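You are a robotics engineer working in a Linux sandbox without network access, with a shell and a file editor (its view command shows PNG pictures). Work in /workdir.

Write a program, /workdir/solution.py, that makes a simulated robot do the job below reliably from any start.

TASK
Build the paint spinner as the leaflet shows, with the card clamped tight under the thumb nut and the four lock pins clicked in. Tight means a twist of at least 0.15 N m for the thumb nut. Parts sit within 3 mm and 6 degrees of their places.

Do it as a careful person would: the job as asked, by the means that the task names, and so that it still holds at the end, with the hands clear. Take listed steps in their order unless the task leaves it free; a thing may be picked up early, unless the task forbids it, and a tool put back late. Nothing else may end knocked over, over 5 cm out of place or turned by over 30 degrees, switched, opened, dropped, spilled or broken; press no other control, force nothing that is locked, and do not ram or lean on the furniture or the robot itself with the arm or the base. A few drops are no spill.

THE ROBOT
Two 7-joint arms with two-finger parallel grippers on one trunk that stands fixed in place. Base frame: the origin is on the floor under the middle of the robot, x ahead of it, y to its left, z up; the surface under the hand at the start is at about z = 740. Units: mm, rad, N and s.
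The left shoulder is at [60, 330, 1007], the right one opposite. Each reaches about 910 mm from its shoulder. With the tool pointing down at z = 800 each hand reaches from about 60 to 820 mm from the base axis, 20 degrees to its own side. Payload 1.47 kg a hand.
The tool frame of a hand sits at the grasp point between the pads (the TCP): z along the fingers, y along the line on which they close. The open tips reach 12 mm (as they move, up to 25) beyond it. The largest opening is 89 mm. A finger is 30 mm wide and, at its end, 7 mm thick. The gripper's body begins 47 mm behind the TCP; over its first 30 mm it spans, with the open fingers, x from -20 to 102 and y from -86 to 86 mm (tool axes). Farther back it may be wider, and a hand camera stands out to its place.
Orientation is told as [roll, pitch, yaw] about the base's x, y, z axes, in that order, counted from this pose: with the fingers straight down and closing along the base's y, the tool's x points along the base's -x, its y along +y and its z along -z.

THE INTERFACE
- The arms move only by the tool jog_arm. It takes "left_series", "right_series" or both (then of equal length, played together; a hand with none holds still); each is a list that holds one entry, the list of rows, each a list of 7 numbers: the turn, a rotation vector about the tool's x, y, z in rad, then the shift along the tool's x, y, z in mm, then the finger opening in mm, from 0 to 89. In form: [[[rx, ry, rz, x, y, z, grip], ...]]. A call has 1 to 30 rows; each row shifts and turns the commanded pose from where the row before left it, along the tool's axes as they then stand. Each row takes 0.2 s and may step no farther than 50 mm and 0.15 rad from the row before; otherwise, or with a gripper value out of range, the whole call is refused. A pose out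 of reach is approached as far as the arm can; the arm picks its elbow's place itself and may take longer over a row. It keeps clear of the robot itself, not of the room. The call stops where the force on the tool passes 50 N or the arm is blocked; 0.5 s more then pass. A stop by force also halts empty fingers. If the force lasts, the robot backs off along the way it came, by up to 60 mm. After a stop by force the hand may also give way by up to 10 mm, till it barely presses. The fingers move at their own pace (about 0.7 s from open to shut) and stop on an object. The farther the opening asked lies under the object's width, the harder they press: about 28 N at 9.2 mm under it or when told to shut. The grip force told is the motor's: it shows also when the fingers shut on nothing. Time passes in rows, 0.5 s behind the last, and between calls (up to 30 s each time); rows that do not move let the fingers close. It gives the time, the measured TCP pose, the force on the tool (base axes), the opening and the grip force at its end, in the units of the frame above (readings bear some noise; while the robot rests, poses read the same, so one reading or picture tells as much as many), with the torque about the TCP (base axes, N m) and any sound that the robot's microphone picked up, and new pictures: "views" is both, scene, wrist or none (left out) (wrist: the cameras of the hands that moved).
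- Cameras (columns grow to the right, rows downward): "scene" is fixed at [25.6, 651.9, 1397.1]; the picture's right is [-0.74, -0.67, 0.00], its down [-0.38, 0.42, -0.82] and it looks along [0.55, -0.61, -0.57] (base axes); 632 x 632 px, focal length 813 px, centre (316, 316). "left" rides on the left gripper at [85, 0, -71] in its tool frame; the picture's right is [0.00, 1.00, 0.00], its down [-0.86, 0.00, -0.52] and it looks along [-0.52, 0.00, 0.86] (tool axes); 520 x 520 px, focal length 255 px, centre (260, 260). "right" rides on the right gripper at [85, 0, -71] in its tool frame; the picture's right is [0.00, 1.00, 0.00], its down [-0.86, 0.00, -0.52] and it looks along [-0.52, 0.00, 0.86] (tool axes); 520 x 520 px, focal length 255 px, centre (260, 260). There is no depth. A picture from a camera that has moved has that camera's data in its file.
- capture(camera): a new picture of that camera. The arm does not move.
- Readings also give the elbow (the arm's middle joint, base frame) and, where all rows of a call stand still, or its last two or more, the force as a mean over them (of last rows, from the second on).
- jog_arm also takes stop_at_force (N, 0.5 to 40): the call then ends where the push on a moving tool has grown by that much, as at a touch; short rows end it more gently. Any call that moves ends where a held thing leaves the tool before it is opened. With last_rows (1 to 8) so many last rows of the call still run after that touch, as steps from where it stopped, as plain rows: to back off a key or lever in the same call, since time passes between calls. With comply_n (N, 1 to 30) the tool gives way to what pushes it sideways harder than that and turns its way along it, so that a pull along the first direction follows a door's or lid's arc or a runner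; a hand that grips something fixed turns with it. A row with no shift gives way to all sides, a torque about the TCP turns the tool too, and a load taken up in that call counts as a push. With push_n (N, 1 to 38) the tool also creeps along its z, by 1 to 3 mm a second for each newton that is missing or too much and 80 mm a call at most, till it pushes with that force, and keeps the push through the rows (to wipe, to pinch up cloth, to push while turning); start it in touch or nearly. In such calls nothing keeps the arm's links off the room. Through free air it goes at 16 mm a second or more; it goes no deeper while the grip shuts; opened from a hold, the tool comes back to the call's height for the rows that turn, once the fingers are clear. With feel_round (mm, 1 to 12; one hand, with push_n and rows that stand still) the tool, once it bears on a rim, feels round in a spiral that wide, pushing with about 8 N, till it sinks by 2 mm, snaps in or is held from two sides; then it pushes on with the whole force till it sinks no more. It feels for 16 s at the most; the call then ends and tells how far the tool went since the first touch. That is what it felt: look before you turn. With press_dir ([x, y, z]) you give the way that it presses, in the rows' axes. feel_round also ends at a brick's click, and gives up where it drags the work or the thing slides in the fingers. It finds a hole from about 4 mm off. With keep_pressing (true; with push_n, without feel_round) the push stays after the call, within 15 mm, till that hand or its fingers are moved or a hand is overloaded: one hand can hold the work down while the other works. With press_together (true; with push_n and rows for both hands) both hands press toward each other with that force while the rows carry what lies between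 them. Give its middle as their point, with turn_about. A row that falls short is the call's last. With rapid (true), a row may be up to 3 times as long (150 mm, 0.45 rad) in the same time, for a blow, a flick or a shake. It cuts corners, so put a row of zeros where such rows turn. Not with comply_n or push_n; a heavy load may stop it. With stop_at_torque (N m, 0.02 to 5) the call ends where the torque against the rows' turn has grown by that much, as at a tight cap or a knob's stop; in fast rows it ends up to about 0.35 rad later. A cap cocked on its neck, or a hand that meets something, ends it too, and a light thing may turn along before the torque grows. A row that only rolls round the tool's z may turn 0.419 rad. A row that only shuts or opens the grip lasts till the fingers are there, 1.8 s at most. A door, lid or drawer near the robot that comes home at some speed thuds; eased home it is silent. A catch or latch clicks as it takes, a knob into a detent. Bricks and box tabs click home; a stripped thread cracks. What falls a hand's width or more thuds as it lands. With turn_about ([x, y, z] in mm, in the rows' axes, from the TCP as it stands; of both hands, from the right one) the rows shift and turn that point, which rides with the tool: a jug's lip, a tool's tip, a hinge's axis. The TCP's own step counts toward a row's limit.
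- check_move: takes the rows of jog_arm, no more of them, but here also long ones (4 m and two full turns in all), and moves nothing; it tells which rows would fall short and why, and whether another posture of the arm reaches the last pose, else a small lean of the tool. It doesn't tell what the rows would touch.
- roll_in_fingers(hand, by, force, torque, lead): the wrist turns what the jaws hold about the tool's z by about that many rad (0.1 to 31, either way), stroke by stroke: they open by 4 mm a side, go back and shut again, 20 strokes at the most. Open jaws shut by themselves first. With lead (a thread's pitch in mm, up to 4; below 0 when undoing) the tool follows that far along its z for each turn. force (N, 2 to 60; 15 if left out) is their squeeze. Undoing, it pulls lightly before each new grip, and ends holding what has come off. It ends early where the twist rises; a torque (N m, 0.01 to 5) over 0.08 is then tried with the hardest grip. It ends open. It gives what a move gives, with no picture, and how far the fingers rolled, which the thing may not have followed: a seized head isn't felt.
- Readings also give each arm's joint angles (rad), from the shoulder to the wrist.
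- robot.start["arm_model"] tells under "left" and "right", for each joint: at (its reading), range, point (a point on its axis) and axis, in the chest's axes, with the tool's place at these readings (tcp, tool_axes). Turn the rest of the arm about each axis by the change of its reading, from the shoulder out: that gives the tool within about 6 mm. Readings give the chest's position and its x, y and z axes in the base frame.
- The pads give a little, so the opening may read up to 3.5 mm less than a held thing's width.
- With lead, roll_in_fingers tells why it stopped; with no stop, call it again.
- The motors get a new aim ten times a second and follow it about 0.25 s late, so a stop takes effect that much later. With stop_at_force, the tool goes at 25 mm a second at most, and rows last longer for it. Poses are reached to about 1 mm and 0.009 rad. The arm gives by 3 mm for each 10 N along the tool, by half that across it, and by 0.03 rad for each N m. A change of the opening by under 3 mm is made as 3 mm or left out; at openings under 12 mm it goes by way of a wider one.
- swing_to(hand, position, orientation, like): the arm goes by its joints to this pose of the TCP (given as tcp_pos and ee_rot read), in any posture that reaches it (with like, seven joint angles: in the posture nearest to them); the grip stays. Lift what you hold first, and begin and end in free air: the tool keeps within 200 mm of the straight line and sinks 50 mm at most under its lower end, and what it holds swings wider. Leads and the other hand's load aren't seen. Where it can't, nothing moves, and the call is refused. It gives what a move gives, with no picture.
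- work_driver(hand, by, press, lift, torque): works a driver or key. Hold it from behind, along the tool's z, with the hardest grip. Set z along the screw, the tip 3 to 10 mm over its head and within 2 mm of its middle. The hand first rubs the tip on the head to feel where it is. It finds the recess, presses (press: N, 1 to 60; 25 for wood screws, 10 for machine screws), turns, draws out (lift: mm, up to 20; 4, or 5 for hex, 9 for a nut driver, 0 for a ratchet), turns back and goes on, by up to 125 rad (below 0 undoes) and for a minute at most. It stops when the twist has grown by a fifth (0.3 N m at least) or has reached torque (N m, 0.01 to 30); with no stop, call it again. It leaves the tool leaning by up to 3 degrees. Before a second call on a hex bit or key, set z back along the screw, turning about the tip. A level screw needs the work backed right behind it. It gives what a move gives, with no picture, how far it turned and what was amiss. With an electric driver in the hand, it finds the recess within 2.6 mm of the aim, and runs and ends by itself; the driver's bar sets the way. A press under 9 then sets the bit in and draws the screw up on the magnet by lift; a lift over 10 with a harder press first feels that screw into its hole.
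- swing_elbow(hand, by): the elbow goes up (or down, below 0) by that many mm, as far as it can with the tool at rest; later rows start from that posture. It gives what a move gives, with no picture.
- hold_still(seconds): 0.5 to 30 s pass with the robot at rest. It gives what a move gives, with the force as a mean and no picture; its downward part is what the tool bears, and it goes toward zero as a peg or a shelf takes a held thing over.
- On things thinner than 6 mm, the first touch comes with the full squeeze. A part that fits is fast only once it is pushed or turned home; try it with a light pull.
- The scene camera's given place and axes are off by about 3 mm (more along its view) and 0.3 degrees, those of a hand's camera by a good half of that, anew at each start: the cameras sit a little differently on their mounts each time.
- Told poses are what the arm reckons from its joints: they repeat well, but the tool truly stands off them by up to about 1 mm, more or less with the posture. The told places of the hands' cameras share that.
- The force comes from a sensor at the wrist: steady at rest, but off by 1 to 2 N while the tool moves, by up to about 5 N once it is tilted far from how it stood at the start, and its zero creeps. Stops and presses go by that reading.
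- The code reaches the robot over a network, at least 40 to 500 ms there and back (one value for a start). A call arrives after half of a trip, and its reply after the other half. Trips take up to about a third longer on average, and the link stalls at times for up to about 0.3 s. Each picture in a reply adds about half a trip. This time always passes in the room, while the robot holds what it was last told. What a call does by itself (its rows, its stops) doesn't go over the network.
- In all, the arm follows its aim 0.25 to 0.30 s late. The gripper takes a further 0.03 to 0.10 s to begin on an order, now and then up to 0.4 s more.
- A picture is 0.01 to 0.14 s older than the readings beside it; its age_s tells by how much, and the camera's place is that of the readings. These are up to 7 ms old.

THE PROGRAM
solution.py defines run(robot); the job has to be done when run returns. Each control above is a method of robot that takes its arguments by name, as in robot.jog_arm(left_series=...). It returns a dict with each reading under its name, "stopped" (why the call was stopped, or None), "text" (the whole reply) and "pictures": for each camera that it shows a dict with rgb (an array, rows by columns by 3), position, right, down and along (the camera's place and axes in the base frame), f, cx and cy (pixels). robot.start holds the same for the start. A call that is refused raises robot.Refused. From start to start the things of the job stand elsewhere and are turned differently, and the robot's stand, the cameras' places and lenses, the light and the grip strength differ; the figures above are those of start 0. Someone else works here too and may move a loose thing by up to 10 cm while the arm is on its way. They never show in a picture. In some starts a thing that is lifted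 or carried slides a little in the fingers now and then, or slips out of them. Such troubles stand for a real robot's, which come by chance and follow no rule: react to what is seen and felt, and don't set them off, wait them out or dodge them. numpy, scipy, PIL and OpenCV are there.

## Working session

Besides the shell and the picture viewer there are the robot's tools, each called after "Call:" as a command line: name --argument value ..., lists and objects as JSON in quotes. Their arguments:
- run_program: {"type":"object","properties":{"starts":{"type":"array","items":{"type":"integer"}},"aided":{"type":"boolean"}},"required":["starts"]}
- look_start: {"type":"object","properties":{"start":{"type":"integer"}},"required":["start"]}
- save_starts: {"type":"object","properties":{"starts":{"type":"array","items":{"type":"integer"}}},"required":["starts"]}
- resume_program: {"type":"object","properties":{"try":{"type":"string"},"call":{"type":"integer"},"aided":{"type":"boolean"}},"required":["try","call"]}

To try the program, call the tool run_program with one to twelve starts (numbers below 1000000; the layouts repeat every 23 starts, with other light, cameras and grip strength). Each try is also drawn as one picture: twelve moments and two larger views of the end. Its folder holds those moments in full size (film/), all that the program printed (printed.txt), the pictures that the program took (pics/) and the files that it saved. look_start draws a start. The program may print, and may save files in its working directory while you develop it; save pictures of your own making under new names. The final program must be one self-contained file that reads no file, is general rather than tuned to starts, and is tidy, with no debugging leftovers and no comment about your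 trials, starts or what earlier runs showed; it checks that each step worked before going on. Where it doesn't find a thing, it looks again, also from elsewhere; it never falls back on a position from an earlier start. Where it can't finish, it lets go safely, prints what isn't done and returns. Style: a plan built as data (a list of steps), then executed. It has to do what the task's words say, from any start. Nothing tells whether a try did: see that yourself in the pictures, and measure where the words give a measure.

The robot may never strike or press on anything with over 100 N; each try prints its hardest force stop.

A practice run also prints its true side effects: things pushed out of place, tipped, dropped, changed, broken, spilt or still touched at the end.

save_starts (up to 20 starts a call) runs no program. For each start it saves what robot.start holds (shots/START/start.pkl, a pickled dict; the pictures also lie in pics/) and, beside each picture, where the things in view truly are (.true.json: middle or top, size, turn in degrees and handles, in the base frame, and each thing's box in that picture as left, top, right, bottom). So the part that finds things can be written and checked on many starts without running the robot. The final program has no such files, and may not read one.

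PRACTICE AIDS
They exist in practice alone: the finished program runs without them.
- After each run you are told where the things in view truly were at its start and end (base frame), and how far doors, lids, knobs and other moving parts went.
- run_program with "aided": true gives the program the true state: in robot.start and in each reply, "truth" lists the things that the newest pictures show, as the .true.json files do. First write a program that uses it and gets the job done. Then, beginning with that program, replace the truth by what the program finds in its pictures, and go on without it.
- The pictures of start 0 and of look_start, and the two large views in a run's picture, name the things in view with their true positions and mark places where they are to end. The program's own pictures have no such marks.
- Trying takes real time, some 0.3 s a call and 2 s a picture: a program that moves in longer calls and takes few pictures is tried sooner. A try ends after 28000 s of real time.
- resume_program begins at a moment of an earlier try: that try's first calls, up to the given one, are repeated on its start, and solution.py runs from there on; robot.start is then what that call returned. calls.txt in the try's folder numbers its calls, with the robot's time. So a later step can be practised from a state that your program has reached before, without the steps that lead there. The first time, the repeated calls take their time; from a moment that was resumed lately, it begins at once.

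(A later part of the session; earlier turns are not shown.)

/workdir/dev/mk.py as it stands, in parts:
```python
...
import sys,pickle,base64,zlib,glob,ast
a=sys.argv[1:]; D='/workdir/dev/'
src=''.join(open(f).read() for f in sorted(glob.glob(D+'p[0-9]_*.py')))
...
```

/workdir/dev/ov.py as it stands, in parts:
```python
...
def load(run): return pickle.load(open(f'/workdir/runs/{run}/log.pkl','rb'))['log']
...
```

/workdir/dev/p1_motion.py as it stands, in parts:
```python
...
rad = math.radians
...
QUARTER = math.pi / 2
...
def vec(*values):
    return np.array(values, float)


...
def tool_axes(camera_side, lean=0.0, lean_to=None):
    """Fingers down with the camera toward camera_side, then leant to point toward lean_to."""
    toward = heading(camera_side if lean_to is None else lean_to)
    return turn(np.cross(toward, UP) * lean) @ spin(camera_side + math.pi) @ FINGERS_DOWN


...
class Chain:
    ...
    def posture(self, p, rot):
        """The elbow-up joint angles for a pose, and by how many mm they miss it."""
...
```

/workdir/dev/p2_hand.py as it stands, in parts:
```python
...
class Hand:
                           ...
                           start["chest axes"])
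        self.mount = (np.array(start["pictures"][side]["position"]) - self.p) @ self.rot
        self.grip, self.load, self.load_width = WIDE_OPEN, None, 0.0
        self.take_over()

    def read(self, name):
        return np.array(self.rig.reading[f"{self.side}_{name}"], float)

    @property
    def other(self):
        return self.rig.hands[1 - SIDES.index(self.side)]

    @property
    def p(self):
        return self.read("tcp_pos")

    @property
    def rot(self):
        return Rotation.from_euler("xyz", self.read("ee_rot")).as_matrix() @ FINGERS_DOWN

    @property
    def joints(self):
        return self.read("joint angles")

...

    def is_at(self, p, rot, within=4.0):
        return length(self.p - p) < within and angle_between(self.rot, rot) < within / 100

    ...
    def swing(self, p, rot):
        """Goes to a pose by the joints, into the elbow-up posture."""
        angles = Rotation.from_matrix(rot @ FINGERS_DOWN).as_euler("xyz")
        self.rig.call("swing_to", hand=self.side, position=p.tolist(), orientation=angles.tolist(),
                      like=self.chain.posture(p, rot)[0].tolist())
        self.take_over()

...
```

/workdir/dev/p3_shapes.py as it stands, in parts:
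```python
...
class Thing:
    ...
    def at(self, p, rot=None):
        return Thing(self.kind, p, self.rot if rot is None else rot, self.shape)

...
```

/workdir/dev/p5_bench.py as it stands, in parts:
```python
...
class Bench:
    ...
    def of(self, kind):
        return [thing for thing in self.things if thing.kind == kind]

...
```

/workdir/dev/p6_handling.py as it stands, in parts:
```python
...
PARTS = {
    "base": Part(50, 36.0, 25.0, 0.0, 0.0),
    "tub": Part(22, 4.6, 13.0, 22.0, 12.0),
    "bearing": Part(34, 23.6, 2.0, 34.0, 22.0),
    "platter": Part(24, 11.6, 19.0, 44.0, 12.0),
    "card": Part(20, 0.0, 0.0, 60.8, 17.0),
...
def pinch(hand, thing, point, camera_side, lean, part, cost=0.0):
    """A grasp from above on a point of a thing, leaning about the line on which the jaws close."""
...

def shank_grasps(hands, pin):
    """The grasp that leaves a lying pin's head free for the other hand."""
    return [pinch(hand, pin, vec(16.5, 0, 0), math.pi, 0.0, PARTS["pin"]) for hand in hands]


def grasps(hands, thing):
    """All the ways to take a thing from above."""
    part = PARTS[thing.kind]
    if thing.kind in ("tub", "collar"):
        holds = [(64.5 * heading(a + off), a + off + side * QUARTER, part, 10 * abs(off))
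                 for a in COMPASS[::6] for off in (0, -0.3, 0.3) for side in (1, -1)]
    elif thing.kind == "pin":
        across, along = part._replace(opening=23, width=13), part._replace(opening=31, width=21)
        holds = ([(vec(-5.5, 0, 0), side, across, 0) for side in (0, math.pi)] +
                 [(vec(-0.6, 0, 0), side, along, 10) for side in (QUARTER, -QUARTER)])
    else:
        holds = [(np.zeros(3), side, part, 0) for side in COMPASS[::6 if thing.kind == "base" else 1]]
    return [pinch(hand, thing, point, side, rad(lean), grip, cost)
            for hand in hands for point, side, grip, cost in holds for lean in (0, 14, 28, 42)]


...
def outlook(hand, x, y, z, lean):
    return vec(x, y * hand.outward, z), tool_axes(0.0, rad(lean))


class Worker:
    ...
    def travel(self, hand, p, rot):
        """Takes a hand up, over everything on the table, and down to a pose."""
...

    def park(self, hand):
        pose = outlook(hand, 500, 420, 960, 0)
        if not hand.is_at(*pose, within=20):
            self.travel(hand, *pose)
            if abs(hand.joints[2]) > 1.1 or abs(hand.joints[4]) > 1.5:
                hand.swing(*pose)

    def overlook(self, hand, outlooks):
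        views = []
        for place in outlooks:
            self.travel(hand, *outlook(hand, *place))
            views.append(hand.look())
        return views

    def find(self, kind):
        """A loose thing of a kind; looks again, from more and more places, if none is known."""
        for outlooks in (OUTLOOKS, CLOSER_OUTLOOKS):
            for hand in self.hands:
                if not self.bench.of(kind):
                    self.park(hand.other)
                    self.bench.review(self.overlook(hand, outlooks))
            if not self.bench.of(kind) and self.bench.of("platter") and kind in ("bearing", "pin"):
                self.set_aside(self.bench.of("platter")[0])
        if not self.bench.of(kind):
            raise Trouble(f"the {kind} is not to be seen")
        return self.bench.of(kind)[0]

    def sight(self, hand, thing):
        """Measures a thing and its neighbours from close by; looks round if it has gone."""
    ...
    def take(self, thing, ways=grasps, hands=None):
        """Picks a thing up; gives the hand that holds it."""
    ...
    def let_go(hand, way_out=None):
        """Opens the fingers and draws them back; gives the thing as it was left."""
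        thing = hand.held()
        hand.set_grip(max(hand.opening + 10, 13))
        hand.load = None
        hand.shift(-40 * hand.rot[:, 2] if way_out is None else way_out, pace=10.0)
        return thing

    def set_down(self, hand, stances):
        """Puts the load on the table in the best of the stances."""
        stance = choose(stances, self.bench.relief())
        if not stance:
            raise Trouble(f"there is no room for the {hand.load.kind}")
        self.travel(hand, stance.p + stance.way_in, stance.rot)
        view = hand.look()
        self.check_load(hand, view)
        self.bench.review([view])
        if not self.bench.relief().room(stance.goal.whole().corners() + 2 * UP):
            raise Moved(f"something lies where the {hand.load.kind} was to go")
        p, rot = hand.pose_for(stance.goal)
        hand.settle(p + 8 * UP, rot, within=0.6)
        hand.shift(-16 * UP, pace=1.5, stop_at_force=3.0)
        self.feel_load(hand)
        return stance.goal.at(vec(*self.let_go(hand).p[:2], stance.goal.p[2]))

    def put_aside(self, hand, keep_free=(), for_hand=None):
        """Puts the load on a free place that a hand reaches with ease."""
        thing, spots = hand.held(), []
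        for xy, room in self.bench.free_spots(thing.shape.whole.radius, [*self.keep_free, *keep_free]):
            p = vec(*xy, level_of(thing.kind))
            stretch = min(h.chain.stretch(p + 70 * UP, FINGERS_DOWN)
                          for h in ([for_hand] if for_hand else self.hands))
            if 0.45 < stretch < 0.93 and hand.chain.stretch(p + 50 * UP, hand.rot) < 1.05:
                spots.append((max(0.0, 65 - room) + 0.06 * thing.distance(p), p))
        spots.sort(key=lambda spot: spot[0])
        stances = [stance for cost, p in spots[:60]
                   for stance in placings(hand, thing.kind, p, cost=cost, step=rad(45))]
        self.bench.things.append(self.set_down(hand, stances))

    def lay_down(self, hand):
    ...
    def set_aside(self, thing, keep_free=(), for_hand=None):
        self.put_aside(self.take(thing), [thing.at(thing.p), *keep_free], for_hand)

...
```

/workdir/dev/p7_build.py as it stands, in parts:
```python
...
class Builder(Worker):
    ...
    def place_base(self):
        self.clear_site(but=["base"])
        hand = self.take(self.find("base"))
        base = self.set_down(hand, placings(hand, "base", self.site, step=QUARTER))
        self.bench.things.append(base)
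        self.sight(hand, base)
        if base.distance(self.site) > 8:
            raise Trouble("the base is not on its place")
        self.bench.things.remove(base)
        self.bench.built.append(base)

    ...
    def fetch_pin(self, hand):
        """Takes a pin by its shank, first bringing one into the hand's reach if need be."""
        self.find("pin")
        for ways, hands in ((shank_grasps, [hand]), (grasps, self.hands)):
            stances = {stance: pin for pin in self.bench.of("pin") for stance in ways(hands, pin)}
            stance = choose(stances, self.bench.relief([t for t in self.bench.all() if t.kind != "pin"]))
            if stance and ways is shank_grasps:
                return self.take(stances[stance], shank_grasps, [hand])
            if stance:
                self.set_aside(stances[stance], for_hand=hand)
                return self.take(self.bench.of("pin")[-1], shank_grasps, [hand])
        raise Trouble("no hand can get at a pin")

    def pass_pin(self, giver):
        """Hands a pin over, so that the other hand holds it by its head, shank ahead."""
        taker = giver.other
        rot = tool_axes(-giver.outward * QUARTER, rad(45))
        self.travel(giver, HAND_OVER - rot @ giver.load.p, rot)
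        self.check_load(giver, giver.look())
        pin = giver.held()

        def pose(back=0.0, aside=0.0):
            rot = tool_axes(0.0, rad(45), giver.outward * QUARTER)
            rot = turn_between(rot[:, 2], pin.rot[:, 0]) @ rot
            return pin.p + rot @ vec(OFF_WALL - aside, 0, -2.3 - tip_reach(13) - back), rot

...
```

```bash
cd /workdir; T=runs/029_start3/trace.txt; head -14 $T | cut -c1-190| sed 's/F\[[^]]*\]//;s/T\[[^]]*\]//'; grep "look" runs/019_start3/trace.txt | tail -22; awk '/STEP 10/,/end 10/' $T | cut -c1-170 | sed 's/T\[[^]]*\]//;s/ q\[.*\]//' | sed -n '18,200p' | grep -v settle
```

```text
== STEP 8 tighten the thumb nut (call 248)
   249 292s r _run_module_as_main>tighten_nut>travel p[557.8  51.7 873.4] w38.8   q[ 3.1 -1.  -1.9  1.4 -0.9  1.4  1.1] 
  look #0 call 251 right q[ 3.06 -1.02 -1.94  1.38 -0.95  1.37  1.13]
     fit follow_spinner tub p[558.43  51.38 762.  ] moved [-0.07 -0.25  0.  ] turned 0.0 tilt 0.0 q0.67 err [ 0.4 -0.6  0. ] tilt0 dyaw -0.3
     fit watch_nut nut p[557.52  50.95 811.84] moved [-0.63 -0.1  -1.16] turned 0.0 tilt 0.0 q0.61 err [-0.5 -1.1 -0.9] tilt0
   252 296s l _run_module_as_main>tighten_nut>travel p[559.  144.8 826.9] w0.0   q[ 0.2  0.7 -0.3  2.   1.5  1.5 -1. ] 
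   253 298s l _run_module_as_main>tighten_nut p[558.8 115.2 819.8] w0.0   q[ 0.2  0.7 -0.3  2.   1.5  1.5 -1. ] 
   254 301s r tighten_nut>run_down>roll p[557.4  51.7 873.3] w38.8   q[ 3.  -1.3 -1.6  1.4 -1.3  1.6 -2.6] 
   255 302s r tighten_nut>run_down>settle p[558.4  50.5 839.1] w38.8   q[ 3.  -1.3 -1.7  1.4 -1.3  1.5 -2.6] 
   256 303s r tighten_nut>run_down>settle p[558.   51.2 839.4] w38.8   q[ 3.  -1.3 -1.7  1.4 -1.3  1.5 -2.6] 
   257 303s r tighten_nut>run_down>settle p[557.2  51.  839.5] w38.8   q[ 3.  -1.3 -1.7  1.4 -1.3  1.5 -2.6] 
   258 304s r tighten_nut>run_down>settle p[556.9  50.9 839.4] w38.8   q[ 3.  -1.3 -1.7  1.4 -1.3  1.5 -2.6] 
   259 305s r run_down>grip_nut>set_grip p[557.2  50.8 839.5] w32.0   q[ 3.  -1.3 -1.7  1.4 -1.3  1.5 -2.6] 
   260 307s l run_down>grip_nut>shift p[558.9 115.2 819.3] w0.0   q[ 0.2  0.7 -0.3  2.   1.5  1.5 -1. ] stopped in row 4 (left hand): F; 
  look #8 call 60 left q[ 0.26  0.79 -0.44  1.42  0.36  1.01 -0.22]
  look #9 call 74 left q[ 0.89  0.59 -0.36  1.58  0.24  1.01  0.46]
  look #10 call 79 left q[ 0.8   0.46 -0.43  1.92  0.26  0.81  0.23]
  look #11 call 96 left q[ 0.79  0.42 -0.43  1.9   0.23  0.88  0.25]
  look #12 call 99 left q[ 0.29  0.5  -0.55  2.    0.38  0.75 -0.23]
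  look #13 call 117 left q[ 0.78  0.46 -0.31  1.74  0.17  0.97 -0.11]
  look #14 call 121 left q[ 0.76  0.52 -0.29  1.77  0.19  0.88 -0.13]
  look #15 call 132 left q[ 0.76  0.49 -0.29  1.77  0.17  0.92 -0.12]
  look #16 call 135 left q[ 0.43  0.17 -0.54  2.33  0.13  0.67 -0.22]
  look #17 call 150 left q[ 0.77  0.43 -0.3   1.73  0.15  1.   -0.12]
  look #18 call 154 left q[ 0.76  0.48 -0.29  1.77  0.17  0.91 -0.13]
  look #19 call 173 left q[ 0.75  0.45 -0.28  1.74  0.15  0.97 -0.11]
  look #20 call 178 right q[ 0.6  -0.18 -0.1   2.78 -0.97  0.27  1.41]
  look #21 call 189 right q[ 1.8  -1.1  -2.    2.38 -0.08  0.53 -0.25]
  look #22 call 197 left q[ 0.43  0.41 -0.27  1.81  0.64  1.06 -2.01]
  look #23 call 206 left q[ 0.43  0.41 -0.27  1.81  0.64  1.06 -2.01]
  look #24 call 214 left q[ 0.43  0.41 -0.27  1.81  0.64  1.06 -2.01]
  look #25 call 226 left q[ 0.43  0.41 -0.27  1.81  0.64  1.06 -2.01]
  look #26 call 230 right q[ 2.85 -0.65 -2.25  1.94 -0.67  0.87 -0.35]
  look #27 call 238 right q[ 3.07 -0.98 -1.94  1.37 -0.92  1.39  0.33]
  look #28 call 242 right q[ 3.06 -1.02 -1.97  1.42 -0.95  1.32  0.36]
  look #29 call 248 right q[ 3.06 -0.99 -1.94  1.38 -0.93  1.38  0.34]
  look #9 call 397 left
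     fit pass_pin pin p[490.86  -0.32 915.89] moved [1.18 0.11 0.92] turned 0.3 tilt 45.2 q0.62 err [-0.1  0.1  0.4] tilt44 dyaw -1.2
   398 511s l _run_module_as_main>lock>pass_pin p[499.3  26.6 944. ] w26.0 F[ 0.5 -0.3  0.3]  
   399 512s l _run_module_as_main>lock>pass_pin p[498.4  17.9 935.5] w26.0 F[ 0.2 -0.5  0.5]  
   402 515s l lock>pass_pin>set_grip p[498.8  19.1 935.5] w14.0 F[ 0.3 -0.7  0.6]  
   403 516s r pass_pin>let_go>set_grip p[490.5 -26.6 917. ] w16.0 F[ 1.1  0.2 -0.4]  
   404 517s r pass_pin>let_go>shift p[490.2 -55.1 945.6] w16.0 F[ 0.5  0.1 -0.8]  
   405 521s r pass_pin>park>travel p[ 499.5 -421.6  959.1] w16.0 F[ 0.4  0.2 -0.7]  
   406 522s r pass_pin>park>travel p[ 499.7 -421.2  959.2] w16.0 F[ 0.4  0.1 -0.7]  
   407 525s r pass_pin>park>swing p[ 500.1 -420.2  959.5] w16.0 F[ 0.3 -0.3 -0.8]  
   408 528s l lock>stand_pin>travel p[621.7 113.4 879.4] w14.0 F[ 0.1 -0.4  1. ]  
   409 533s r stand_pin>touch_lug>travel p[497.3 -11.3 875.5] w22.0 F[ 0.3 -0.2 -0.6]  
   410 534s r stand_pin>touch_lug>travel p[497.3 -11.8 862. ] w22.0 F[ 0.1  0.1 -0.4]  
  look #10 call 412 right
     fit follow_spinner collar p[557.89  51.48 787.  ] moved [-0.37 -0.19  0.  ] turned 0.0 tilt 0.0 q0.87 err [-0.1 -0.5  0.4] tilt0 dyaw 0.2
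   413 536s r stand_pin>touch_lug>set_grip p[497.3 -11.9 861.7] w0.0 F[ 0.4  0.  -0.3]  
   417 542s r stand_pin>touch_lug>shift p[496.1 -12.2 820.2] w0.0 F[ 0.2 -0.2 -0.3]  stopped in row 10 (right ha
  look #11 call 419 left
     fit <genexpr> pin p[615.45 107.67 851.61] moved [-0.5  -0.05  0.02] turned 0.0 tilt 90.0 q0.96 err [-0.6 -1.3  0.3] tilt1 dyaw 173.2
     fit <genexpr> pin p[615.86 108.11 852.25] moved [-0.09  0.38  0.67] turned 0.5 tilt 90.1 q1.00 err [-0.1 -0.9  0.9] tilt1 dyaw 94.9
     fit follow_spinner collar p[558.3   51.34 787.  ] moved [ 0.42 -0.14  0.  ] turned 0.3 tilt 0.0 q0.73 err [ 0.3 -0.7  0.4] tilt0 dyaw 0.6
   420 544s l _run_module_as_main>lock>stand_pin p[621.6 114.4 843.8] w14.0 F[ 0.  -0.7  0.3]  
  look #12 call 422 left
     fit <genexpr> pin p[615.45 108.76 816.53] moved [-0.09 -0.01  0.02] turned 0.0 tilt 90.0 q0.92 err [-0.5 -1.2  0.2] tilt1 dyaw 169.2
     fit <genexpr> pin p[616.28 109.57 817.76] moved [0.73 0.8  1.25] turned 0.0 tilt 90.0 q0.92 err [ 0.3 -0.4  1.4] tilt1 dyaw 140.5
     fit follow_spinner collar p[558.37  51.33 787.  ] moved [ 0.07 -0.    0.  ] turned 0.1 tilt 0.0 q0.78 err [ 0.4 -0.7  0.4] tilt0 dyaw 0.7
   425 549s l stand_pin>bear_down>move_together p[621.8 113.4 834.9] w14.0 F[ 0.  -0.3  0.8]  
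   425 549s r stand_pin>bear_down>move_together p[496.2 -12.1 820.1] w0.0 F[ 0.1 -0.2  1.6]  
   426 551s l stand_pin>bear_down>move_together p[621.4 113.3 834.2] w14.0 F[-0.1 -0.7  0.6]  
   426 551s r stand_pin>bear_down>move_together p[496.2 -12.1 820.1] w0.0 F[-0.7 -1.   3.7]  
   427 552s l stand_pin>bear_down>move_together p[622.2 113.3 833.4] w14.0 F[-1.4 -1.5  1.1]  
   427 552s r stand_pin>bear_down>move_together p[496.2 -11.9 820.2] w0.0 F[0.1 0.  2.1]  
   428 554s l stand_pin>bear_down>move_together p[621.9 113.6 833. ] w14.0 F[-0.1 -2.5  3.2]  
   428 554s r stand_pin>bear_down>move_together p[496.3 -12.  820.2] w0.0 F[ 0.3 -0.1  2. ]  
   429 556s l stand_pin>bear_down>move_together p[621.7 113.4 832.1] w14.0 F[ 0.6 -2.2  4.3]  
   429 556s r stand_pin>bear_down>move_together p[496.3 -12.  820.2] w0.0 F[ 0.4 -0.1  2.1]  
   430 558s l stand_pin>bear_down>move_together p[621.7 113.6 831.5] w14.0 F[-0.7 -1.8  7.5]  
   430 558s r stand_pin>bear_down>move_together p[496.2 -12.  820.2] w0.0 F[1.3 0.2 2.9]  
   431 560s l stand_pin>bear_down>move_together p[622.1 113.7 830.5] w14.0 F[-0.1 -1.5 10.2]  
   431 560s r stand_pin>bear_down>move_together p[496.3 -11.9 820.2] w0.0 F[-0.2 -0.2  6.2]  
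   432 561s l stand_pin>bear_down>move_together p[621.5 113.4 829.5] w14.0 F[ 0.6 -0.9 11.4]  
   432 561s r stand_pin>bear_down>move_together p[496.4 -11.9 820.2] w0.0 F[-0.2 -0.2  6.3]  
   433 563s l stand_pin>bear_down>move_together p[621.1 113.8 829.7] w14.0 F[ 2.8 -0.6  1.1]  
   433 563s r stand_pin>bear_down>move_together p[496.4 -12.  820.2] w0.0 F[-0.1 -2.1  3. ]  
   434 564s l stand_pin>let_go>set_grip p[620.4 113.6 829.2] w23.6 F[ 0.4 -0.5  0.4]  
   435 565s l stand_pin>let_go>shift p[621.2 113.8 859.6] w23.6 F[ 0.2 -0.4 -0.1]  
  look #13 call 437 left
     fit follow_spinner collar p[558.53  51.22 787.  ] moved [ 0.16 -0.12  0.  ] turned 0.2 tilt 0.0 q0.74 err [ 0.5 -0.8  0.4] tilt0 dyaw 0.5
     fit touch_lug pin p[615.67 107.7  802.45] moved [ 0.32 -0.18  0.34] turned 0.0 tilt 90.1 q0.97 err [-0.3 -1.3  0.1] tilt0 dyaw 111.4
   438 568s l lock>touch_lug>set_grip p[620.8 112.9 859.3] w0.0 F[ 0.3 -0.6  0.5]  
   441 572s l lock>touch_lug>shift p[621.9 114.  837.8] w0.0 F[ 0.7 -0.6  1.2]  stopped in row 9 (left hand): F;
   442 574s l lock>bear_down>move_together p[621.9 114.  837.7] w0.0 F[ 0.4 -0.4  3.1]  
   442 574s r lock>bear_down>move_together p[495.9 -11.4 820.4] w0.0 F[-0.2 -0.6  1.9]  
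   443 575s l lock>bear_down>move_together p[621.8 114.  837.7] w0.0 F[ 0.5 -0.1  5.7]  
   443 575s r lock>bear_down>move_together p[496.  -11.5 820.4] w0.0 F[-1.1  0.5  3.5]  
   444 577s l lock>bear_down>move_together p[621.7 114.3 837.6] w0.0 F[ 0.1 -0.5  8.5]  
   444 577s r lock>bear_down>move_together p[496.2 -11.9 820.4] w0.0 F[-0.4  0.9  4.1]  
   445 579s l lock>bear_down>move_together p[621.5 114.1 837.5] w0.0 F[ 0.6 -0.3 10.7]  
   445 579s r lock>bear_down>move_together p[496.3 -11.8 820.4] w0.0 F[-0.7  0.5  6. ]  
   446 581s l lock>bear_down>move_together p[621.8 114.5 837.3] w0.0 F[ 0.1 -0.6 13. ]  
   446 581s r lock>bear_down>move_together p[496.4 -12.  820.4] w0.0 F[1.  1.4 5. ]  
   447 583s l lock>bear_down>move_together p[621.6 114.4 836.9] w0.0 F[ 0.3 -0.1 15.9]  
   447 583s r lock>bear_down>move_together p[496.3 -12.1 820.4] w0.0 F[-0.3  0.4  8.7]  
   448 584s l lock>bear_down>move_together p[621.7 114.  836.5] w0.0 F[ 0.2  0.3 18.2]  
   448 584s r lock>bear_down>move_together p[496.2 -12.3 820.1] w0.0 F[1.4 1.6 7.6]  
   449 586s l lock>bear_down>move_together p[621.6 114.1 836.1] w0.0 F[ 0.  -0.3 20.9]  
   449 586s r lock>bear_down>move_together p[496.1 -12.4 820.1] w0.0 F[-0.2  0.4 10.8]  
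   450 588s l lock>bear_down>move_together p[621.6 114.6 835.6] w0.0 F[ 0.4 -0.4 23.3]  
   450 588s r lock>bear_down>move_together p[496.3 -12.4 820.1] w0.0 F[ 0.3  0.4 11.1]  
   451 590s l lock>bear_down>move_together p[621.4 114.  831.7] w0.0 F[ 3.7 -0.9 19.8]  heard: snap
   451 590s r lock>bear_down>move_together p[496.3 -12.4 820.1] w0.0 F[-1.9 -1.4 15. ]  heard: snap
   452 592s l lock>bear_down>move_together p[621.5 114.1 832. ] w0.0 F[ 0.2 -0.2  3.6]  
   452 592s r lock>bear_down>move_together p[496.1 -12.6 820.2] w0.0 F[0.3 0.  0.1]  
   453 592s l _run_module_as_main>lock>shift p[620.7 113.6 870.9] w0.0 F[ 0.2 -0.1  0.3]  
   454 594s r _run_module_as_main>lock>shift p[496.2 -12.3 860. ] w0.0 F[ 0.3  0.3 -0.6]  
== end 10 ok=True call 454 t=594 real 437
```

```bash
cd /workdir; cat > dev/ed.py <<'E'
def sub(f,a,b):
    f='/workdir/dev/'+f; s=open(f).read(); assert s.count(a)==1,(f,a,s.count(a)); open(f,'w').write(s.replace(a,b))
def between(f,a,b,new):
    f='/workdir/dev/'+f; s=open(f).read(); assert s.count(a)==1,(f,a,s.count(a)); i=s.index(a); j=s.index(b,i) if b else len(s); open(f,'w').write(s[:i]+new+s[j:])
P1,P2,P3,P4,P5,P6,P7='p1_motion.py p2_hand.py p3_shapes.py p4_vision.py p5_bench.py p6_handling.py p7_build.py'.split()
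E
cd dev; python3 - <<'E'
from ed import *
sub(P6,'''        self.bench.things.append(self.set_down(hand, stances))
''','''        return self.set_down(hand, stances)
''')
sub(P6,'''        return stance.goal.at(vec(*self.let_go(hand).p[:2], stance.goal.p[2]))
''','''        thing = stance.goal.at(vec(*self.let_go(hand).p[:2], stance.goal.p[2]))
        self.bench.things.append(thing)
        return thing
''')
sub(P7,'''        self.bench.things.append(base)
        self.sight(hand, base)''','''        self.sight(hand, base)''')
sub(P6,'''        self.put_aside(self.take(thing), [thing''','''        return self.put_aside(self.take(thing), [thing''')
sub(P7,'''                self.set_aside(stances[stance], for_hand=hand)
                return self.take(self.bench.of("pin")[-1], shank_grasps, [hand])''','''                return self.take(self.set_aside(stances[stance], for_hand=hand), shank_grasps, [hand])''')
between(P6,'def shank_grasps','def grasps','''def shank_grasps(hands, pin):
    """The grasps that leave a lying pin's head free for the other hand."""
    return [pinch(hand, pin, vec(16.5, 0, 0), side, 0.0, PARTS["pin"], cost)
            for hand in hands for side, cost in ((math.pi, 0), (0.0, 10))]


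''')
sub(P7,'''        rot = tool_axes(-giver.outward * QUARTER, rad(45))
''','''        rot = tool_axes(np.sign(giver.load.rot[0, 0]) * giver.outward * QUARTER, rad(45), -giver.outward * QUARTER)
''')
between(P6,'    def park(self','    def overlook','''    def park(self, hand):
        """Takes a hand out of the other's way, and untwists its arm."""
        pose = outlook(hand, 500, 420, 960, 0)
        if not hand.is_at(*pose, within=20):
            self.travel(hand, *pose)
        if hand.twisted:
            hand.swing(*pose)

''')
sub(P2,'''    def is_at(self''','''    @property
    def twisted(self):
        """Whether the arm has drifted far from its elbow-up posture."""
        return abs(self.joints[2]) > 1.1 or abs(self.joints[4]) > 1.5

    def is_at(self''')
sub(P7,'''                self.park(hand.other)
                self.put_aside(hand)
''','''                self.park(hand.other)
                self.put_aside(hand)
            if hand.twisted and not hand.load and self.site is not None:
                self.park(hand)
''')
E
cd ..; python3 dev/mk.py; ls runs/019_start3
```

```text
1972 lines
calls.txt
film
film.png
log.pkl
pics
printed.txt
solution.py
trace.txt
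```

Call:
run_program --starts '[0,1,2,4,5,6]' --aided true

```text
start 0: the program ran to its end; ended at 977 s after 657 calls; force stops 0; side effects: none; picture: runs/030_start0/film.png
truly, at the start (base frame, mm): spinner base middle [703.0, -13.0, 768.0], turned -8.0 degrees; drip tub middle [736.0, 238.0, 755.0], turned -9.0 degrees; thrust bearing middle [594.0, -88.0, 745.0], turned -36.0 degrees; spinner platter middle [525.0, 309.0, 757.0], turned 142.0 degrees; spin card middle [536.0, -204.0, 759.0], turned -71.0 degrees; splash collar middle [743.0, -207.0, 759.0], turned -75.0 degrees; thumb nut middle [425.0, -183.0, 747.0], turned -18.0 degrees; lock pin middle [597.0, -41.0, 747.0], turned 59.0 degrees; lock pin middle [804.0, 14.0, 747.0], turned -4.0 degrees; lock pin middle [611.0, -310.0, 747.0], turned 108.0 degrees; lock pin middle [499.0, 202.0, 747.0], turned -105.0 degrees; platter rest middle [505.0, 125.0, 749.0], turned -90.0 degrees; card rest middle [536.0, -204.0, 749.0], turned -71.0 degrees; pin holder middle [505.0, -50.0, 748.0], turned -90.0 degrees
truly, at the end (base frame, mm): spinner base middle [599.0, 80.0, 768.0], turned 0.0 degrees; drip tub middle [599.0, 81.0, 777.0], turned -90.0 degrees; spinner platter middle [599.0, 81.0, 801.0], turned 98.0 degrees; spin card middle [598.0, 80.0, 802.0], turned -81.0 degrees; splash collar middle [599.0, 81.0, 806.0], turned 0.0 degrees; thumb nut middle [599.0, 81.0, 810.0], turned 3.0 degrees; lock pin middle [542.0, 138.0, 798.0], turned 12.0 degrees; lock pin middle [542.0, 24.0, 797.0], turned -40.0 degrees; lock pin middle [656.0, 138.0, 797.0], turned -47.0 degrees; lock pin middle [656.0, 24.0, 797.0], turned 45.0 degrees; card rest middle [535.0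, -207.0, 749.0], turned -72.0 degrees; platter rest middle [505.0, 125.0, 749.0], turned -90.0 degrees; pin holder middle [505.0, -50.0, 748.0], turned -90.0 degrees
[171] put the thumb nut on the stud: swing_to was refused: it found no way there; nothing moved
[656] The paint spinner is built.
calls 656 time 976.5

start 1: the program ran to its end; ended at 552 s after 409 calls; force stops 0; side effects: none; picture: runs/030_start1/film.png
truly, at the start (base frame, mm): spinner base middle [663.0, -125.0, 768.0], turned -176.0 degrees; drip tub middle [706.0, 91.0, 755.0], turned 66.0 degrees; thrust bearing middle [562.0, -40.0, 745.0], turned -128.0 degrees; spinner platter middle [507.0, 226.0, 757.0], turned -31.0 degrees; spin card middle [511.0, -272.0, 759.0], turned -86.0 degrees; splash collar middle [726.0, -357.0, 759.0], turned -179.0 degrees; thumb nut middle [417.0, -256.0, 747.0], turned -31.0 degrees; lock pin middle [702.0, -28.0, 747.0], turned -72.0 degrees; lock pin middle [487.0, 9.0, 747.0], turned -47.0 degrees; lock pin middle [606.0, -473.0, 747.0], turned 133.0 degrees; lock pin middle [573.0, -414.0, 747.0], turned 152.0 degrees; platter rest middle [505.0, 75.0, 749.0], turned -90.0 degrees; card rest middle [511.0, -272.0, 749.0], turned -86.0 degrees; pin holder middle [505.0, -100.0, 748.0], turned -90.0 degrees
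truly, at the end (base frame, mm): spinner base middle [588.0, -50.0, 768.0], turned -180.0 degrees; drip tub middle [588.0, -50.0, 777.0], turned 1.0 degrees; spinner platter middle [588.0, -51.0, 801.0], turned -44.0 degrees; spin card middle [587.0, -51.0, 802.0], turned -85.0 degrees; splash collar middle [726.0, -357.0, 759.0], turned -179.0 degrees; thumb nut middle [593.0, -47.0, 819.0], turned -25.0 degrees; lock pin middle [702.0, -28.0, 747.0], turned -72.0 degrees; lock pin middle [487.0, 9.0, 747.0], turned -47.0 degrees; lock pin middle [606.0, -473.0, 747.0], turned 133.0 degrees; lock pin middle [573.0, -414.0, 747.0], turned 152.0 degrees; card rest middle [511.0, -275.0, 749.0], turned -86.0 degrees; pin holder middle [505.0, -100.0, 748.0], turned -90.0 degrees; platter rest middle [505.0, 75.0, 749.0], turned -90.0 degrees
[33] stand the base there: the bearing is not where it was
[267] put the thumb nut on the stud: the nut does not go in
[300] put the thumb nut on the stud: the nut does not sit right
[306] put the thumb nut on the stud: the nut is not where it was
[356] put the thumb nut on the stud: the nut is not to be seen
[407] put the thumb nut on the stud: the nut is not to be seen
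[409] Not done: put the thumb nut on the stud; tighten the thumb nut; put the splash collar on t
calls 409 time 551.7

start 2: the program ran to its end; ended at 1099 s after 633 calls; force stops 0; side effects: none; picture: runs/030_start2/film.png
truly, at the start (base frame, mm): spinner base middle [683.0, -37.0, 768.0], turned 179.0 degrees; drip tub middle [650.0, 194.0, 755.0], turned 92.0 degrees; thrust bearing middle [451.0, -145.0, 745.0], turned 70.0 degrees; spinner platter middle [457.0, 127.0, 758.0], turned -112.0 degrees; spin card middle [494.0, -241.0, 759.0], turned -87.0 degrees; splash collar middle [577.0, -412.0, 759.0], turned -48.0 degrees; thumb nut middle [664.0, -144.0, 747.0], turned 18.0 degrees; lock pin middle [457.0, 295.0, 747.0], turned 97.0 degrees; lock pin middle [591.0, -152.0, 747.0], turned -16.0 degrees; lock pin middle [419.0, -99.0, 747.0], turned 8.0 degrees; lock pin middle [615.0, -213.0, 747.0], turned 2.0 degrees; platter rest middle [505.0, 125.0, 749.0], turned -90.0 degrees; pin holder middle [505.0, -50.0, 748.0], turned -90.0 degrees; card rest middle [494.0, -241.0, 749.0], turned -87.0 degrees
truly, at the end (base frame, mm): spinner base middle [589.0, 0.0, 768.0], turned -180.0 degrees; drip tub middle [589.0, 0.0, 777.0], turned 90.0 degrees; spinner platter middle [589.0, 0.0, 801.0], turned -116.0 degrees; spin card middle [590.0, 0.0, 802.0], turned -61.0 degrees; splash collar middle [590.0, 0.0, 806.0], turned 0.0 degrees; thumb nut middle [589.0, 0.0, 810.0], turned 10.0 degrees; lock pin middle [646.0, -57.0, 797.0], turned 43.0 degrees; lock pin middle [647.0, 57.0, 797.0], turned -43.0 degrees; lock pin middle [533.0, 58.0, 797.0], turned 28.0 degrees; card rest middle [493.0, -242.0, 749.0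], turned -88.0 degrees; platter rest middle [505.0, 125.0, 749.0], turned -90.0 degrees; pin holder middle [505.0, -50.0, 748.0], turned -90.0 degrees
[633] The paint spinner is built.
calls 633 time 1099.0

start 4: the program ran to its end; ended at 43 s after 28 calls; force stops 0; side effects: none; picture: runs/030_start4/film.png
truly, at the start (base frame, mm): spinner base middle [732.0, -47.0, 768.0], turned 76.0 degrees; drip tub middle [734.0, 129.0, 755.0], turned -94.0 degrees; thrust bearing middle [729.0, 290.0, 745.0], turned 140.0 degrees; spinner platter middle [687.0, 325.0, 757.0], turned -81.0 degrees; spin card middle [494.0, -178.0, 759.0], turned -69.0 degrees; splash collar middle [742.0, -245.0, 759.0], turned 169.0 degrees; thumb nut middle [525.0, -341.0, 747.0], turned -138.0 degrees; lock pin middle [616.0, -3.0, 747.0], turned -146.0 degrees; lock pin middle [618.0, 148.0, 747.0], turned -31.0 degrees; lock pin middle [602.0, -299.0, 747.0], turned -40.0 degrees; card rest middle [494.0, -178.0, 749.0], turned -69.0 degrees
truly, at the end (base frame, mm): spinner base middle [732.0, -47.0, 768.0], turned 76.0 degrees; drip tub middle [734.0, 129.0, 755.0], turned -94.0 degrees; spinner platter middle [687.0, 325.0, 757.0], turned -81.0 degrees; spin card middle [494.0, -178.0, 759.0], turned -69.0 degrees; splash collar middle [742.0, -245.0, 759.0], turned 169.0 degrees; thumb nut middle [525.0, -341.0, 747.0], turned -138.0 degrees; lock pin middle [481.0, 254.0, 747.0], turned 41.0 degrees; lock pin middle [616.0, -3.0, 747.0], turned -146.0 degrees; lock pin middle [618.0, 148.0, 747.0], turned -31.0 degrees; lock pin middle [602.0, -299.0, 747.0], turned -40.0 degrees; card rest middle [494.0, -178.0, 749.0], turned -69.0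 degrees; platter rest middle [555.0, 175.0, 749.0], turned -90.0 degrees
[26] choose a place to build: there is no room to build
[26] choose a place to build: there is no room to build
[26] choose a place to build: there is no room to build
[26] choose a place to build: there is no room to build
[26] choose a place to build: there is no room to build
[28] Not done: choose a place to build; stand the base there; put the drip tub on the boss; put
calls 28 time 43.0

start 5: the program ran to its end; ended at 926 s after 606 calls; force stops 0; side effects: none; picture: runs/030_start5/film.png
truly, at the start (base frame, mm): spinner base middle [596.0, -44.0, 768.0], turned 3.0 degrees; drip tub middle [621.0, 243.0, 755.0], turned 11.0 degrees; thrust bearing middle [383.0, 8.0, 745.0], turned -171.0 degrees; spinner platter middle [443.0, 322.0, 757.0], turned -15.0 degrees; spin card middle [421.0, -261.0, 759.0], turned -79.0 degrees; splash collar middle [624.0, -287.0, 759.0], turned 127.0 degrees; thumb nut middle [393.0, -119.0, 747.0], turned -172.0 degrees; lock pin middle [653.0, 135.0, 747.0], turned 107.0 degrees; lock pin middle [611.0, 138.0, 747.0], turned -177.0 degrees; lock pin middle [379.0, -45.0, 747.0], turned 61.0 degrees; lock pin middle [515.0, -416.0, 747.0], turned -65.0 degrees; platter rest middle [455.0, 125.0, 749.0], turned -90.0 degrees; pin holder middle [455.0, -50.0, 748.0], turned -90.0 degrees; card rest middle [421.0, -261.0, 749.0], turned -79.0 degrees
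truly, at the end (base frame, mm): spinner base middle [540.0, 1.0, 768.0], turned 0.0 degrees; drip tub middle [540.0, 2.0, 777.0], turned -1.0 degrees; spinner platter middle [540.0, 1.0, 801.0], turned -50.0 degrees; spin card middle [540.0, 1.0, 802.0], turned -84.0 degrees; splash collar middle [539.0, 2.0, 806.0], turned 88.0 degrees; thumb nut middle [540.0, 1.0, 810.0], turned -180.0 degrees; lock pin middle [595.0, -57.0, 797.0], turned 43.0 degrees; lock pin middle [481.0, -54.0, 797.0], turned -28.0 degrees; lock pin middle [484.0, 60.0, 797.0], turned 27.0 degrees; lock pin middle [598.0, 57.0, 797.0], turned -46.0 degrees; card rest middle [421.0, -264.0, 749.0], turned -82.0 degrees; platter rest middle [455.0, 125.0, 749.0], turned -90.0 degrees; pin holder middle [455.0, -50.0, 748.0], turned -90.0 degrees
[606] The paint spinner is built.
calls 606 time 926.4

start 6: the program ran to its end; ended at 43 s after 29 calls; force stops 0; side effects: none; picture: runs/030_start6/film.png
truly, at the start (base frame, mm): spinner base middle [657.0, -23.0, 768.0], turned -92.0 degrees; drip tub middle [743.0, 274.0, 755.0], turned 164.0 degrees; thrust bearing middle [506.0, 347.0, 745.0], turned -148.0 degrees; spinner platter middle [542.0, 221.0, 757.0], turned 22.0 degrees; spin card middle [509.0, -241.0, 759.0], turned -78.0 degrees; splash collar middle [681.0, -304.0, 759.0], turned -61.0 degrees; thumb nut middle [462.0, -353.0, 747.0], turned -145.0 degrees; lock pin middle [548.0, -25.0, 747.0], turned 16.0 degrees; lock pin middle [610.0, 87.0, 747.0], turned 17.0 degrees; lock pin middle [439.0, -54.0, 747.0], turned 138.0 degrees; lock pin middle [414.0, -267.0, 747.0], turned 103.0 degrees; platter rest middle [505.0, 125.0, 749.0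], turned -90.0 degrees; card rest middle [509.0, -241.0, 749.0], turned -78.0 degrees; pin holder middle [505.0, -50.0, 748.0], turned -90.0 degrees
truly, at the end (base frame, mm): spinner base middle [657.0, -23.0, 768.0], turned -92.0 degrees; drip tub middle [743.0, 274.0, 755.0], turned 164.0 degrees; thrust bearing middle [506.0, 347.0, 745.0], turned -148.0 degrees; spinner platter middle [542.0, 221.0, 757.0], turned 22.0 degrees; spin card middle [509.0, -241.0, 759.0], turned -78.0 degrees; splash collar middle [681.0, -304.0, 759.0], turned -61.0 degrees; thumb nut middle [462.0, -353.0, 747.0], turned -145.0 degrees; lock pin middle [548.0, -25.0, 747.0], turned 16.0 degrees; lock pin middle [610.0, 87.0, 747.0], turned 17.0 degrees; lock pin middle [439.0, -54.0, 747.0], turned 138.0 degrees; lock pin middle [414.0, -267.0, 747.0], turned 103.0 degrees; card rest middle [509.0, -241.0, 749.0], turned -78.0 degrees; platter rest middle [505.0, 125.0, 749.0], turned -90.0 degrees; pin holder middle [505.0, -50.0, 748.0], turned -90.0 degrees
[26] stand the base there: no hand can get at it
[26] stand the base there: no hand can get at it
[26] stand the base there: no hand can get at it
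[26] stand the base there: no hand can get at it
[26] stand the base there: no hand can get at it
[29] Not done: stand the base there; put the drip tub on the boss; put the bearing on the spind
calls 29 time 42.9
```

```bash
cd /workdir; cat > dev/tt.sh <<'E'
#!/bin/bash
# tt.sh RUN from-pattern to-pattern [width]
awk "/$2/,/$3/" /workdir/runs/$1/trace.txt | sed 's/T\[[^]]*\]//;s/_run_module_as_main>//;s/  */ /g' | cut -c1-${4:-150}
E
chmod +x dev/tt.sh; dev/tt.sh 030_start1 "STEP 7" "not sit right" | sed 's/ q\[.*\]//' | grep -v settle | head -90
```

```text
== STEP 7 put the thumb nut on the stud (call 181)
 182 252s l take>park>travel p[499.4 420.3 960. ] w0.0 F[0.1 0.6 0.4] 
 183 256s r seat>take>travel p[ 419.2 -257.3 800. ] w42.9 F[ 0.1 -0.6 -0.1] 
 look #29 call 185 right
 fit measure nut p[ 417.91 -256.48 740. ] moved [-0.54 0.34 0. ] turned 0.0 tilt 0.0 q0.75 err [ 0.9 -0.5 0.2] tilt0
 fit measure nut p[ 417.91 -256.47 740. ] moved [-0.25 -0.79 0. ] turned 0.0 tilt 0.0 q0.75 err [ 0.9 -0.5 0.2] tilt0
 187 260s r seat>take p[ 418.1 -256.9 768.2] w42.9 F[ 0.3 -0.1 -0.6] 
 188 262s r seat>take>set_grip p[ 418.3 -256.8 768.4] w31.4 F[-0.4 0. -0.4] 
 189 263s r seat>take>shift p[ 418.1 -256.6 790.6] w31.4 F[-0.1 -0.2 -0.3] 
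 190 266s r seat>travel p[589.1 -51. 891. ] w31.4 F[-0.1 -0.5 -0.5] 
 look #30 call 192 right
 fit <genexpr> nut p[589.08 -50.57 863.19] moved [ 0.3 0.23 -0.01] turned 0.0 tilt 0.1 q0.29 err [0.1 0.4 2.4] tilt0
 fit <genexpr> nut p[590.09 -50.02 856.63] moved [ 1.31 0.78 -6.57] turned 22.9 tilt 22.9 q0.40 err [-1.3 -0.5 -4.7] tilt0
 fit follow_spinner tub p[589.06 -49.26 762. ] moved [0.05 0.87 0. ] turned 0.0 tilt 0.0 q0.66 err [0.1 0.7 0. ] tilt0 dyaw -0.1
 193 268s r seat>travel p[589.4 -49.1 891.5] w31.4 F[ 0.2 0.1 -0.5] 
 194 270s r seat p[589.5 -49.9 855.6] w31.4 F[ 0.2 0. -0.2] 
 look #31 call 196 right
 fit <genexpr> nut p[589.83 -49.89 826.89] moved [ 0.66 0.31 -0.01] turned 0.0 tilt 0.1 q0.33 err [0.8 0.1 2.1] tilt0
 fit <genexpr> nut p[590.01 -49.78 819.43] moved [ 0.83 0.42 -7.47] turned 21.6 tilt 21.6 q0.41 err [-1.3 -1.1 -5.8] tilt0
 199 274s r seat>lower_in>shift p[589.5 -49.8 846.7] w31.4 F[-0.1 -0.1 -0.6] stopped in row 5 (right hand): F; 
 200 275s r seat>lower_in>shift p[589.9 -49.6 851.7] w31.4 F[ 0.2 0. -0.1] 
 203 280s r seat>lower_in>shift p[590. -49.1 844. ] w31.4 F[ 0. -0.1 0. ] stopped in row 15 (right hand): F; 
 204 281s r seat>lower_in>shift p[589.7 -49.2 847.7] w31.4 F[-0.1 -0.3 -0.8] 
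 209 288s r seat>lower_in>shift p[587.5 -50.5 848.8] w31.4 F[ 3.9 1.2 -0.4] 
 210 290s r seat>lower_in>shift p[587.5 -50.5 846.5] w31.4 F[2.9 0.7 2. ] 
 211 290s r seat>lower_in>shift p[586.6 -51. 847. ] w31.4 F[ 3.5 1.3 -2.9] 
 215 294s r seat>lower_in>shift p[588.6 -48.4 849. ] w31.4 F[-0.3 -0.9 0.2] stopped in row 6 (right hand): F; 
 216 296s r seat>lower_in>shift p[588.5 -48.4 853.3] w31.4 F[ 0. -0.5 -0.3] 
 218 300s r seat>lower_in>shift p[588.1 -50.6 844. ] w31.4 F[-0.5 -0.2 0.4] stopped in row 16 (right hand): F; 
 219 301s r seat>lower_in>shift p[588.2 -50.7 847.6] w31.4 F[-0.2 -0.1 -1.3] 
 224 309s r seat>lower_in>shift p[592.7 -47.3 848.6] w31.4 F[0. 0.3 0.6] stopped in row 10 (right hand): F; 
 225 310s r seat>lower_in>shift p[592.5 -47.6 852.5] w31.4 F[-0.2 -0.2 -0.3] 
 230 316s r seat>lower_in>shift p[588.6 -50.2 844.1] w31.4 F[0.4 0.3 0.7] stopped in row 12 (right hand): F; 
 231 317s r seat>lower_in>shift p[588.7 -50. 847.3] w31.4 F[ 0.6 0.4 -1.5] 
 236 324s r seat>lower_in>shift p[591.1 -47.9 847.5] w31.4 F[-1.6 -4.1 2.1] 
 237 325s r seat>lower_in>shift p[591.3 -47.6 844.8] w31.4 F[-1.7 -4.3 2.3] 
 238 326s r seat>lower_in>shift p[591.2 -46.7 845.5] w31.4 F[-0.1 -1.5 -1.3] 
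 242 332s r seat>lower_in>shift p[588.5 -50.8 844.9] w31.4 F[1.7 0.5 1.5] 
 243 333s r seat>lower_in>shift p[588.6 -50.7 844.9] w31.4 F[0.4 0. 1.4] stopped in row 2 (right hand): F; 
 244 334s r seat>lower_in>shift p[588.6 -50.5 849.1] w31.4 F[ 0.4 0.3 -1.4] 
 249 341s r seat>lower_in>shift p[591.3 -48.9 845.7] w31.4 F[-4.2 -0.6 1.8] 
 250 343s r seat>lower_in>shift p[591.3 -49. 845.7] w31.4 F[-0.4 -0.5 0.3] stopped in row 3 (right hand): F; 
 251 344s r seat>lower_in>shift p[591.4 -48.8 848.9] w31.4 F[-0.1 -0.3 -1.2] 
 256 351s r seat>lower_in>shift p[587.5 -49.2 847.9] w31.4 F[ 0.6 -0.2 -0.7] stopped in row 16 (right hand): F; 
 257 352s r seat>lower_in>shift p[587.5 -49.3 851.9] w31.4 F[ 0.1 -0.3 -1.1] 
 261 358s r seat>lower_in>shift p[592.1 -47.3 845.8] w31.4 F[-0.8 -0.8 0.5] stopped in row 16 (right hand): F; 
 262 359s r seat>lower_in>shift p[592.2 -47.5 850.1] w31.4 F[ 0.2 -0.3 -0.5] 
 266 365s r seat>lower_in>shift p[587.4 -50.3 845.9] w31.4 F[1.6 0.2 0.6] stopped in row 16 (right hand): F; 
 267 366s r seat>lower_in>shift p[587.2 -50.3 849.2] w31.4 F[ 0. -0.1 -0.3] 
!! put the thumb nut on the stud: the nut does not go in
 268 369s r put_aside>set_down>travel p[ 708.3 -216.3 877.7] w31.4 F[ 0.3 0. -0.4] 
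 269 370s r put_aside>set_down>travel p[ 709. -216.3 798.5] w31.4 F[ 0.2 -0.1 0.1] 
 look #32 call 271 right
 fit <genexpr> nut p[ 710.49 -216.13 770.15] moved [ 1.98 0.33 -0.05] turned 0.0 tilt 0.1 q0.46 err [1.5 0.9 3.4] tilt5
 fit <genexpr> nut p[ 707.64 -216.73 766.18] moved [-0.87 -0.27 -4.02] turned 0.0 tilt 0.1 q0.49 err [-1.4 0.3 -0.6] tilt5
 276 377s r put_aside>set_down>shift p[ 706.5 -216.8 773.4] w31.4 F[-0.2 -0.4 0.1] stopped in row 5 (right hand): F;
 277 378s r set_down>let_go>set_grip p[ 706.4 -216.8 773.3] w41.3 F[-0.1 -0.6 -0.3] 
 278 379s r set_down>let_go>shift p[ 705.5 -216.7 813.1] w41.3 F[ 0.7 0.1 -0.2] 
 279 381s r seat>take>travel p[ 707.6 -216. 799.6] w41.3 F[ 0.1 -0.3 0. ] 
 look #33 call 281 right
 fit measure nut p[ 707.58 -216.81 740. ] moved [-0.61 -0.28 0. ] turned 0.0 tilt 0.0 q0.70 err [0.6 0.2 0.2] tilt0
 fit measure nut p[ 707.58 -216.81 740. ] moved [-0.62 -0.28 0. ] turned 0.0 tilt 0.0 q0.70 err [0.6 0.2 0.2] tilt0
 282 384s r seat>take p[ 707.1 -216.4 767.6] w41.3 F[ 0.2 -0.1 0.4] 
 283 385s r seat>take>set_grip p[ 707. -216.4 767.6] w31.4 F[ 0. -0.2 0.2] 
 284 386s r seat>take>shift p[ 706.8 -216.9 789.6] w31.4 F[ 0.2 -0.4 0. ] 
 285 389s r seat>travel p[587.7 -49.7 888.2] w31.4 F[ 0. -0.3 -0.2] 
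 286 390s r seat>travel p[588.4 -48.8 889. ] w31.4 F[ 0.3 -0.5 -0.2] 
 look #34 call 288 right
 fit <genexpr> nut p[587.63 -49.47 861.52] moved [-1.31 -0.76 0.02] turned 0.0 tilt 0.4 q0.23 err [-0.4 -0.4 -0.2] tilt0
 fit <genexpr> nut p[588.48 -49.06 856.54] moved [-0.46 -0.35 -4.96] turned 20.0 tilt 20.1 q0.46 err [-1.7 -1.3 -5.7] tilt0
 fit follow_spinner tub p[588.29 -49.61 762. ] moved [-0.77 -0.35 0. ] turned 0.1 tilt 0.0 q0.65 err [0.3 0.4 0. ] tilt0 dyaw -0.2
 289 393s r seat>travel p[597.3 -42.5 892.1] w31.4 F[ 0.5 -0.6 0. ] 
 290 394s r seat>travel p[597.5 -43.2 892.3] w31.4 F[ 0.3 -0.9 0.2] 
 291 395s r seat p[597.6 -43.4 855.4] w31.4 F[ 0.2 -0.5 0.4] 
 look #35 call 293 right
 fit <genexpr> nut p[587.84 -49.42 824.84] moved [-0.22 -0.11 0.09] turned 0.0 tilt 0.3 q0.35 err [-4.2 -2.4 -4.9] tilt20
 fit <genexpr> nut p[587.71 -49.52 824.7 ] moved [-0.35 -0.21 -0.05] turned 0.3 tilt 0.4 q0.39 err [-4.3 -2.5 -5.1] tilt20
 295 401s r seat>lower_in>shift p[597.9 -43.9 842.1] w31.4 F[ 0.3 -0.7 0.3] 
 296 402s r seat>lower_in>shift p[598.1 -43.9 841.6] w31.4 F[ 0. -0.5 1.1] stopped in row 3 (right hand): F; 
 297 403s r seat>let_go>set_grip p[598.1 -43.9 841.6] w41.3 F[ 0.4 -0.5 0.4] 
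 298 405s r seat>let_go>shift p[597.6 -44. 886.8] w41.3 F[ 0.4 -0.8 0.4] 
 look #36 call 300 right
 fit follow_spinner tub p[588.08 -49.46 762. ] moved [-0.21 0.14 0. ] turned 0.0 tilt 0.0 q0.51 err [0.1 0.5 0. ] tilt0 dyaw -0.2
 fit confirm nut p[590.83 -48.08 810.67] moved [ 2.83 1.75 -2.33] turned 0.1 tilt 0.1 q0.40 err [-2.2 -1.1 -1.1] tilt48
!! put the thumb nut on the stud: the nut does not sit right
```

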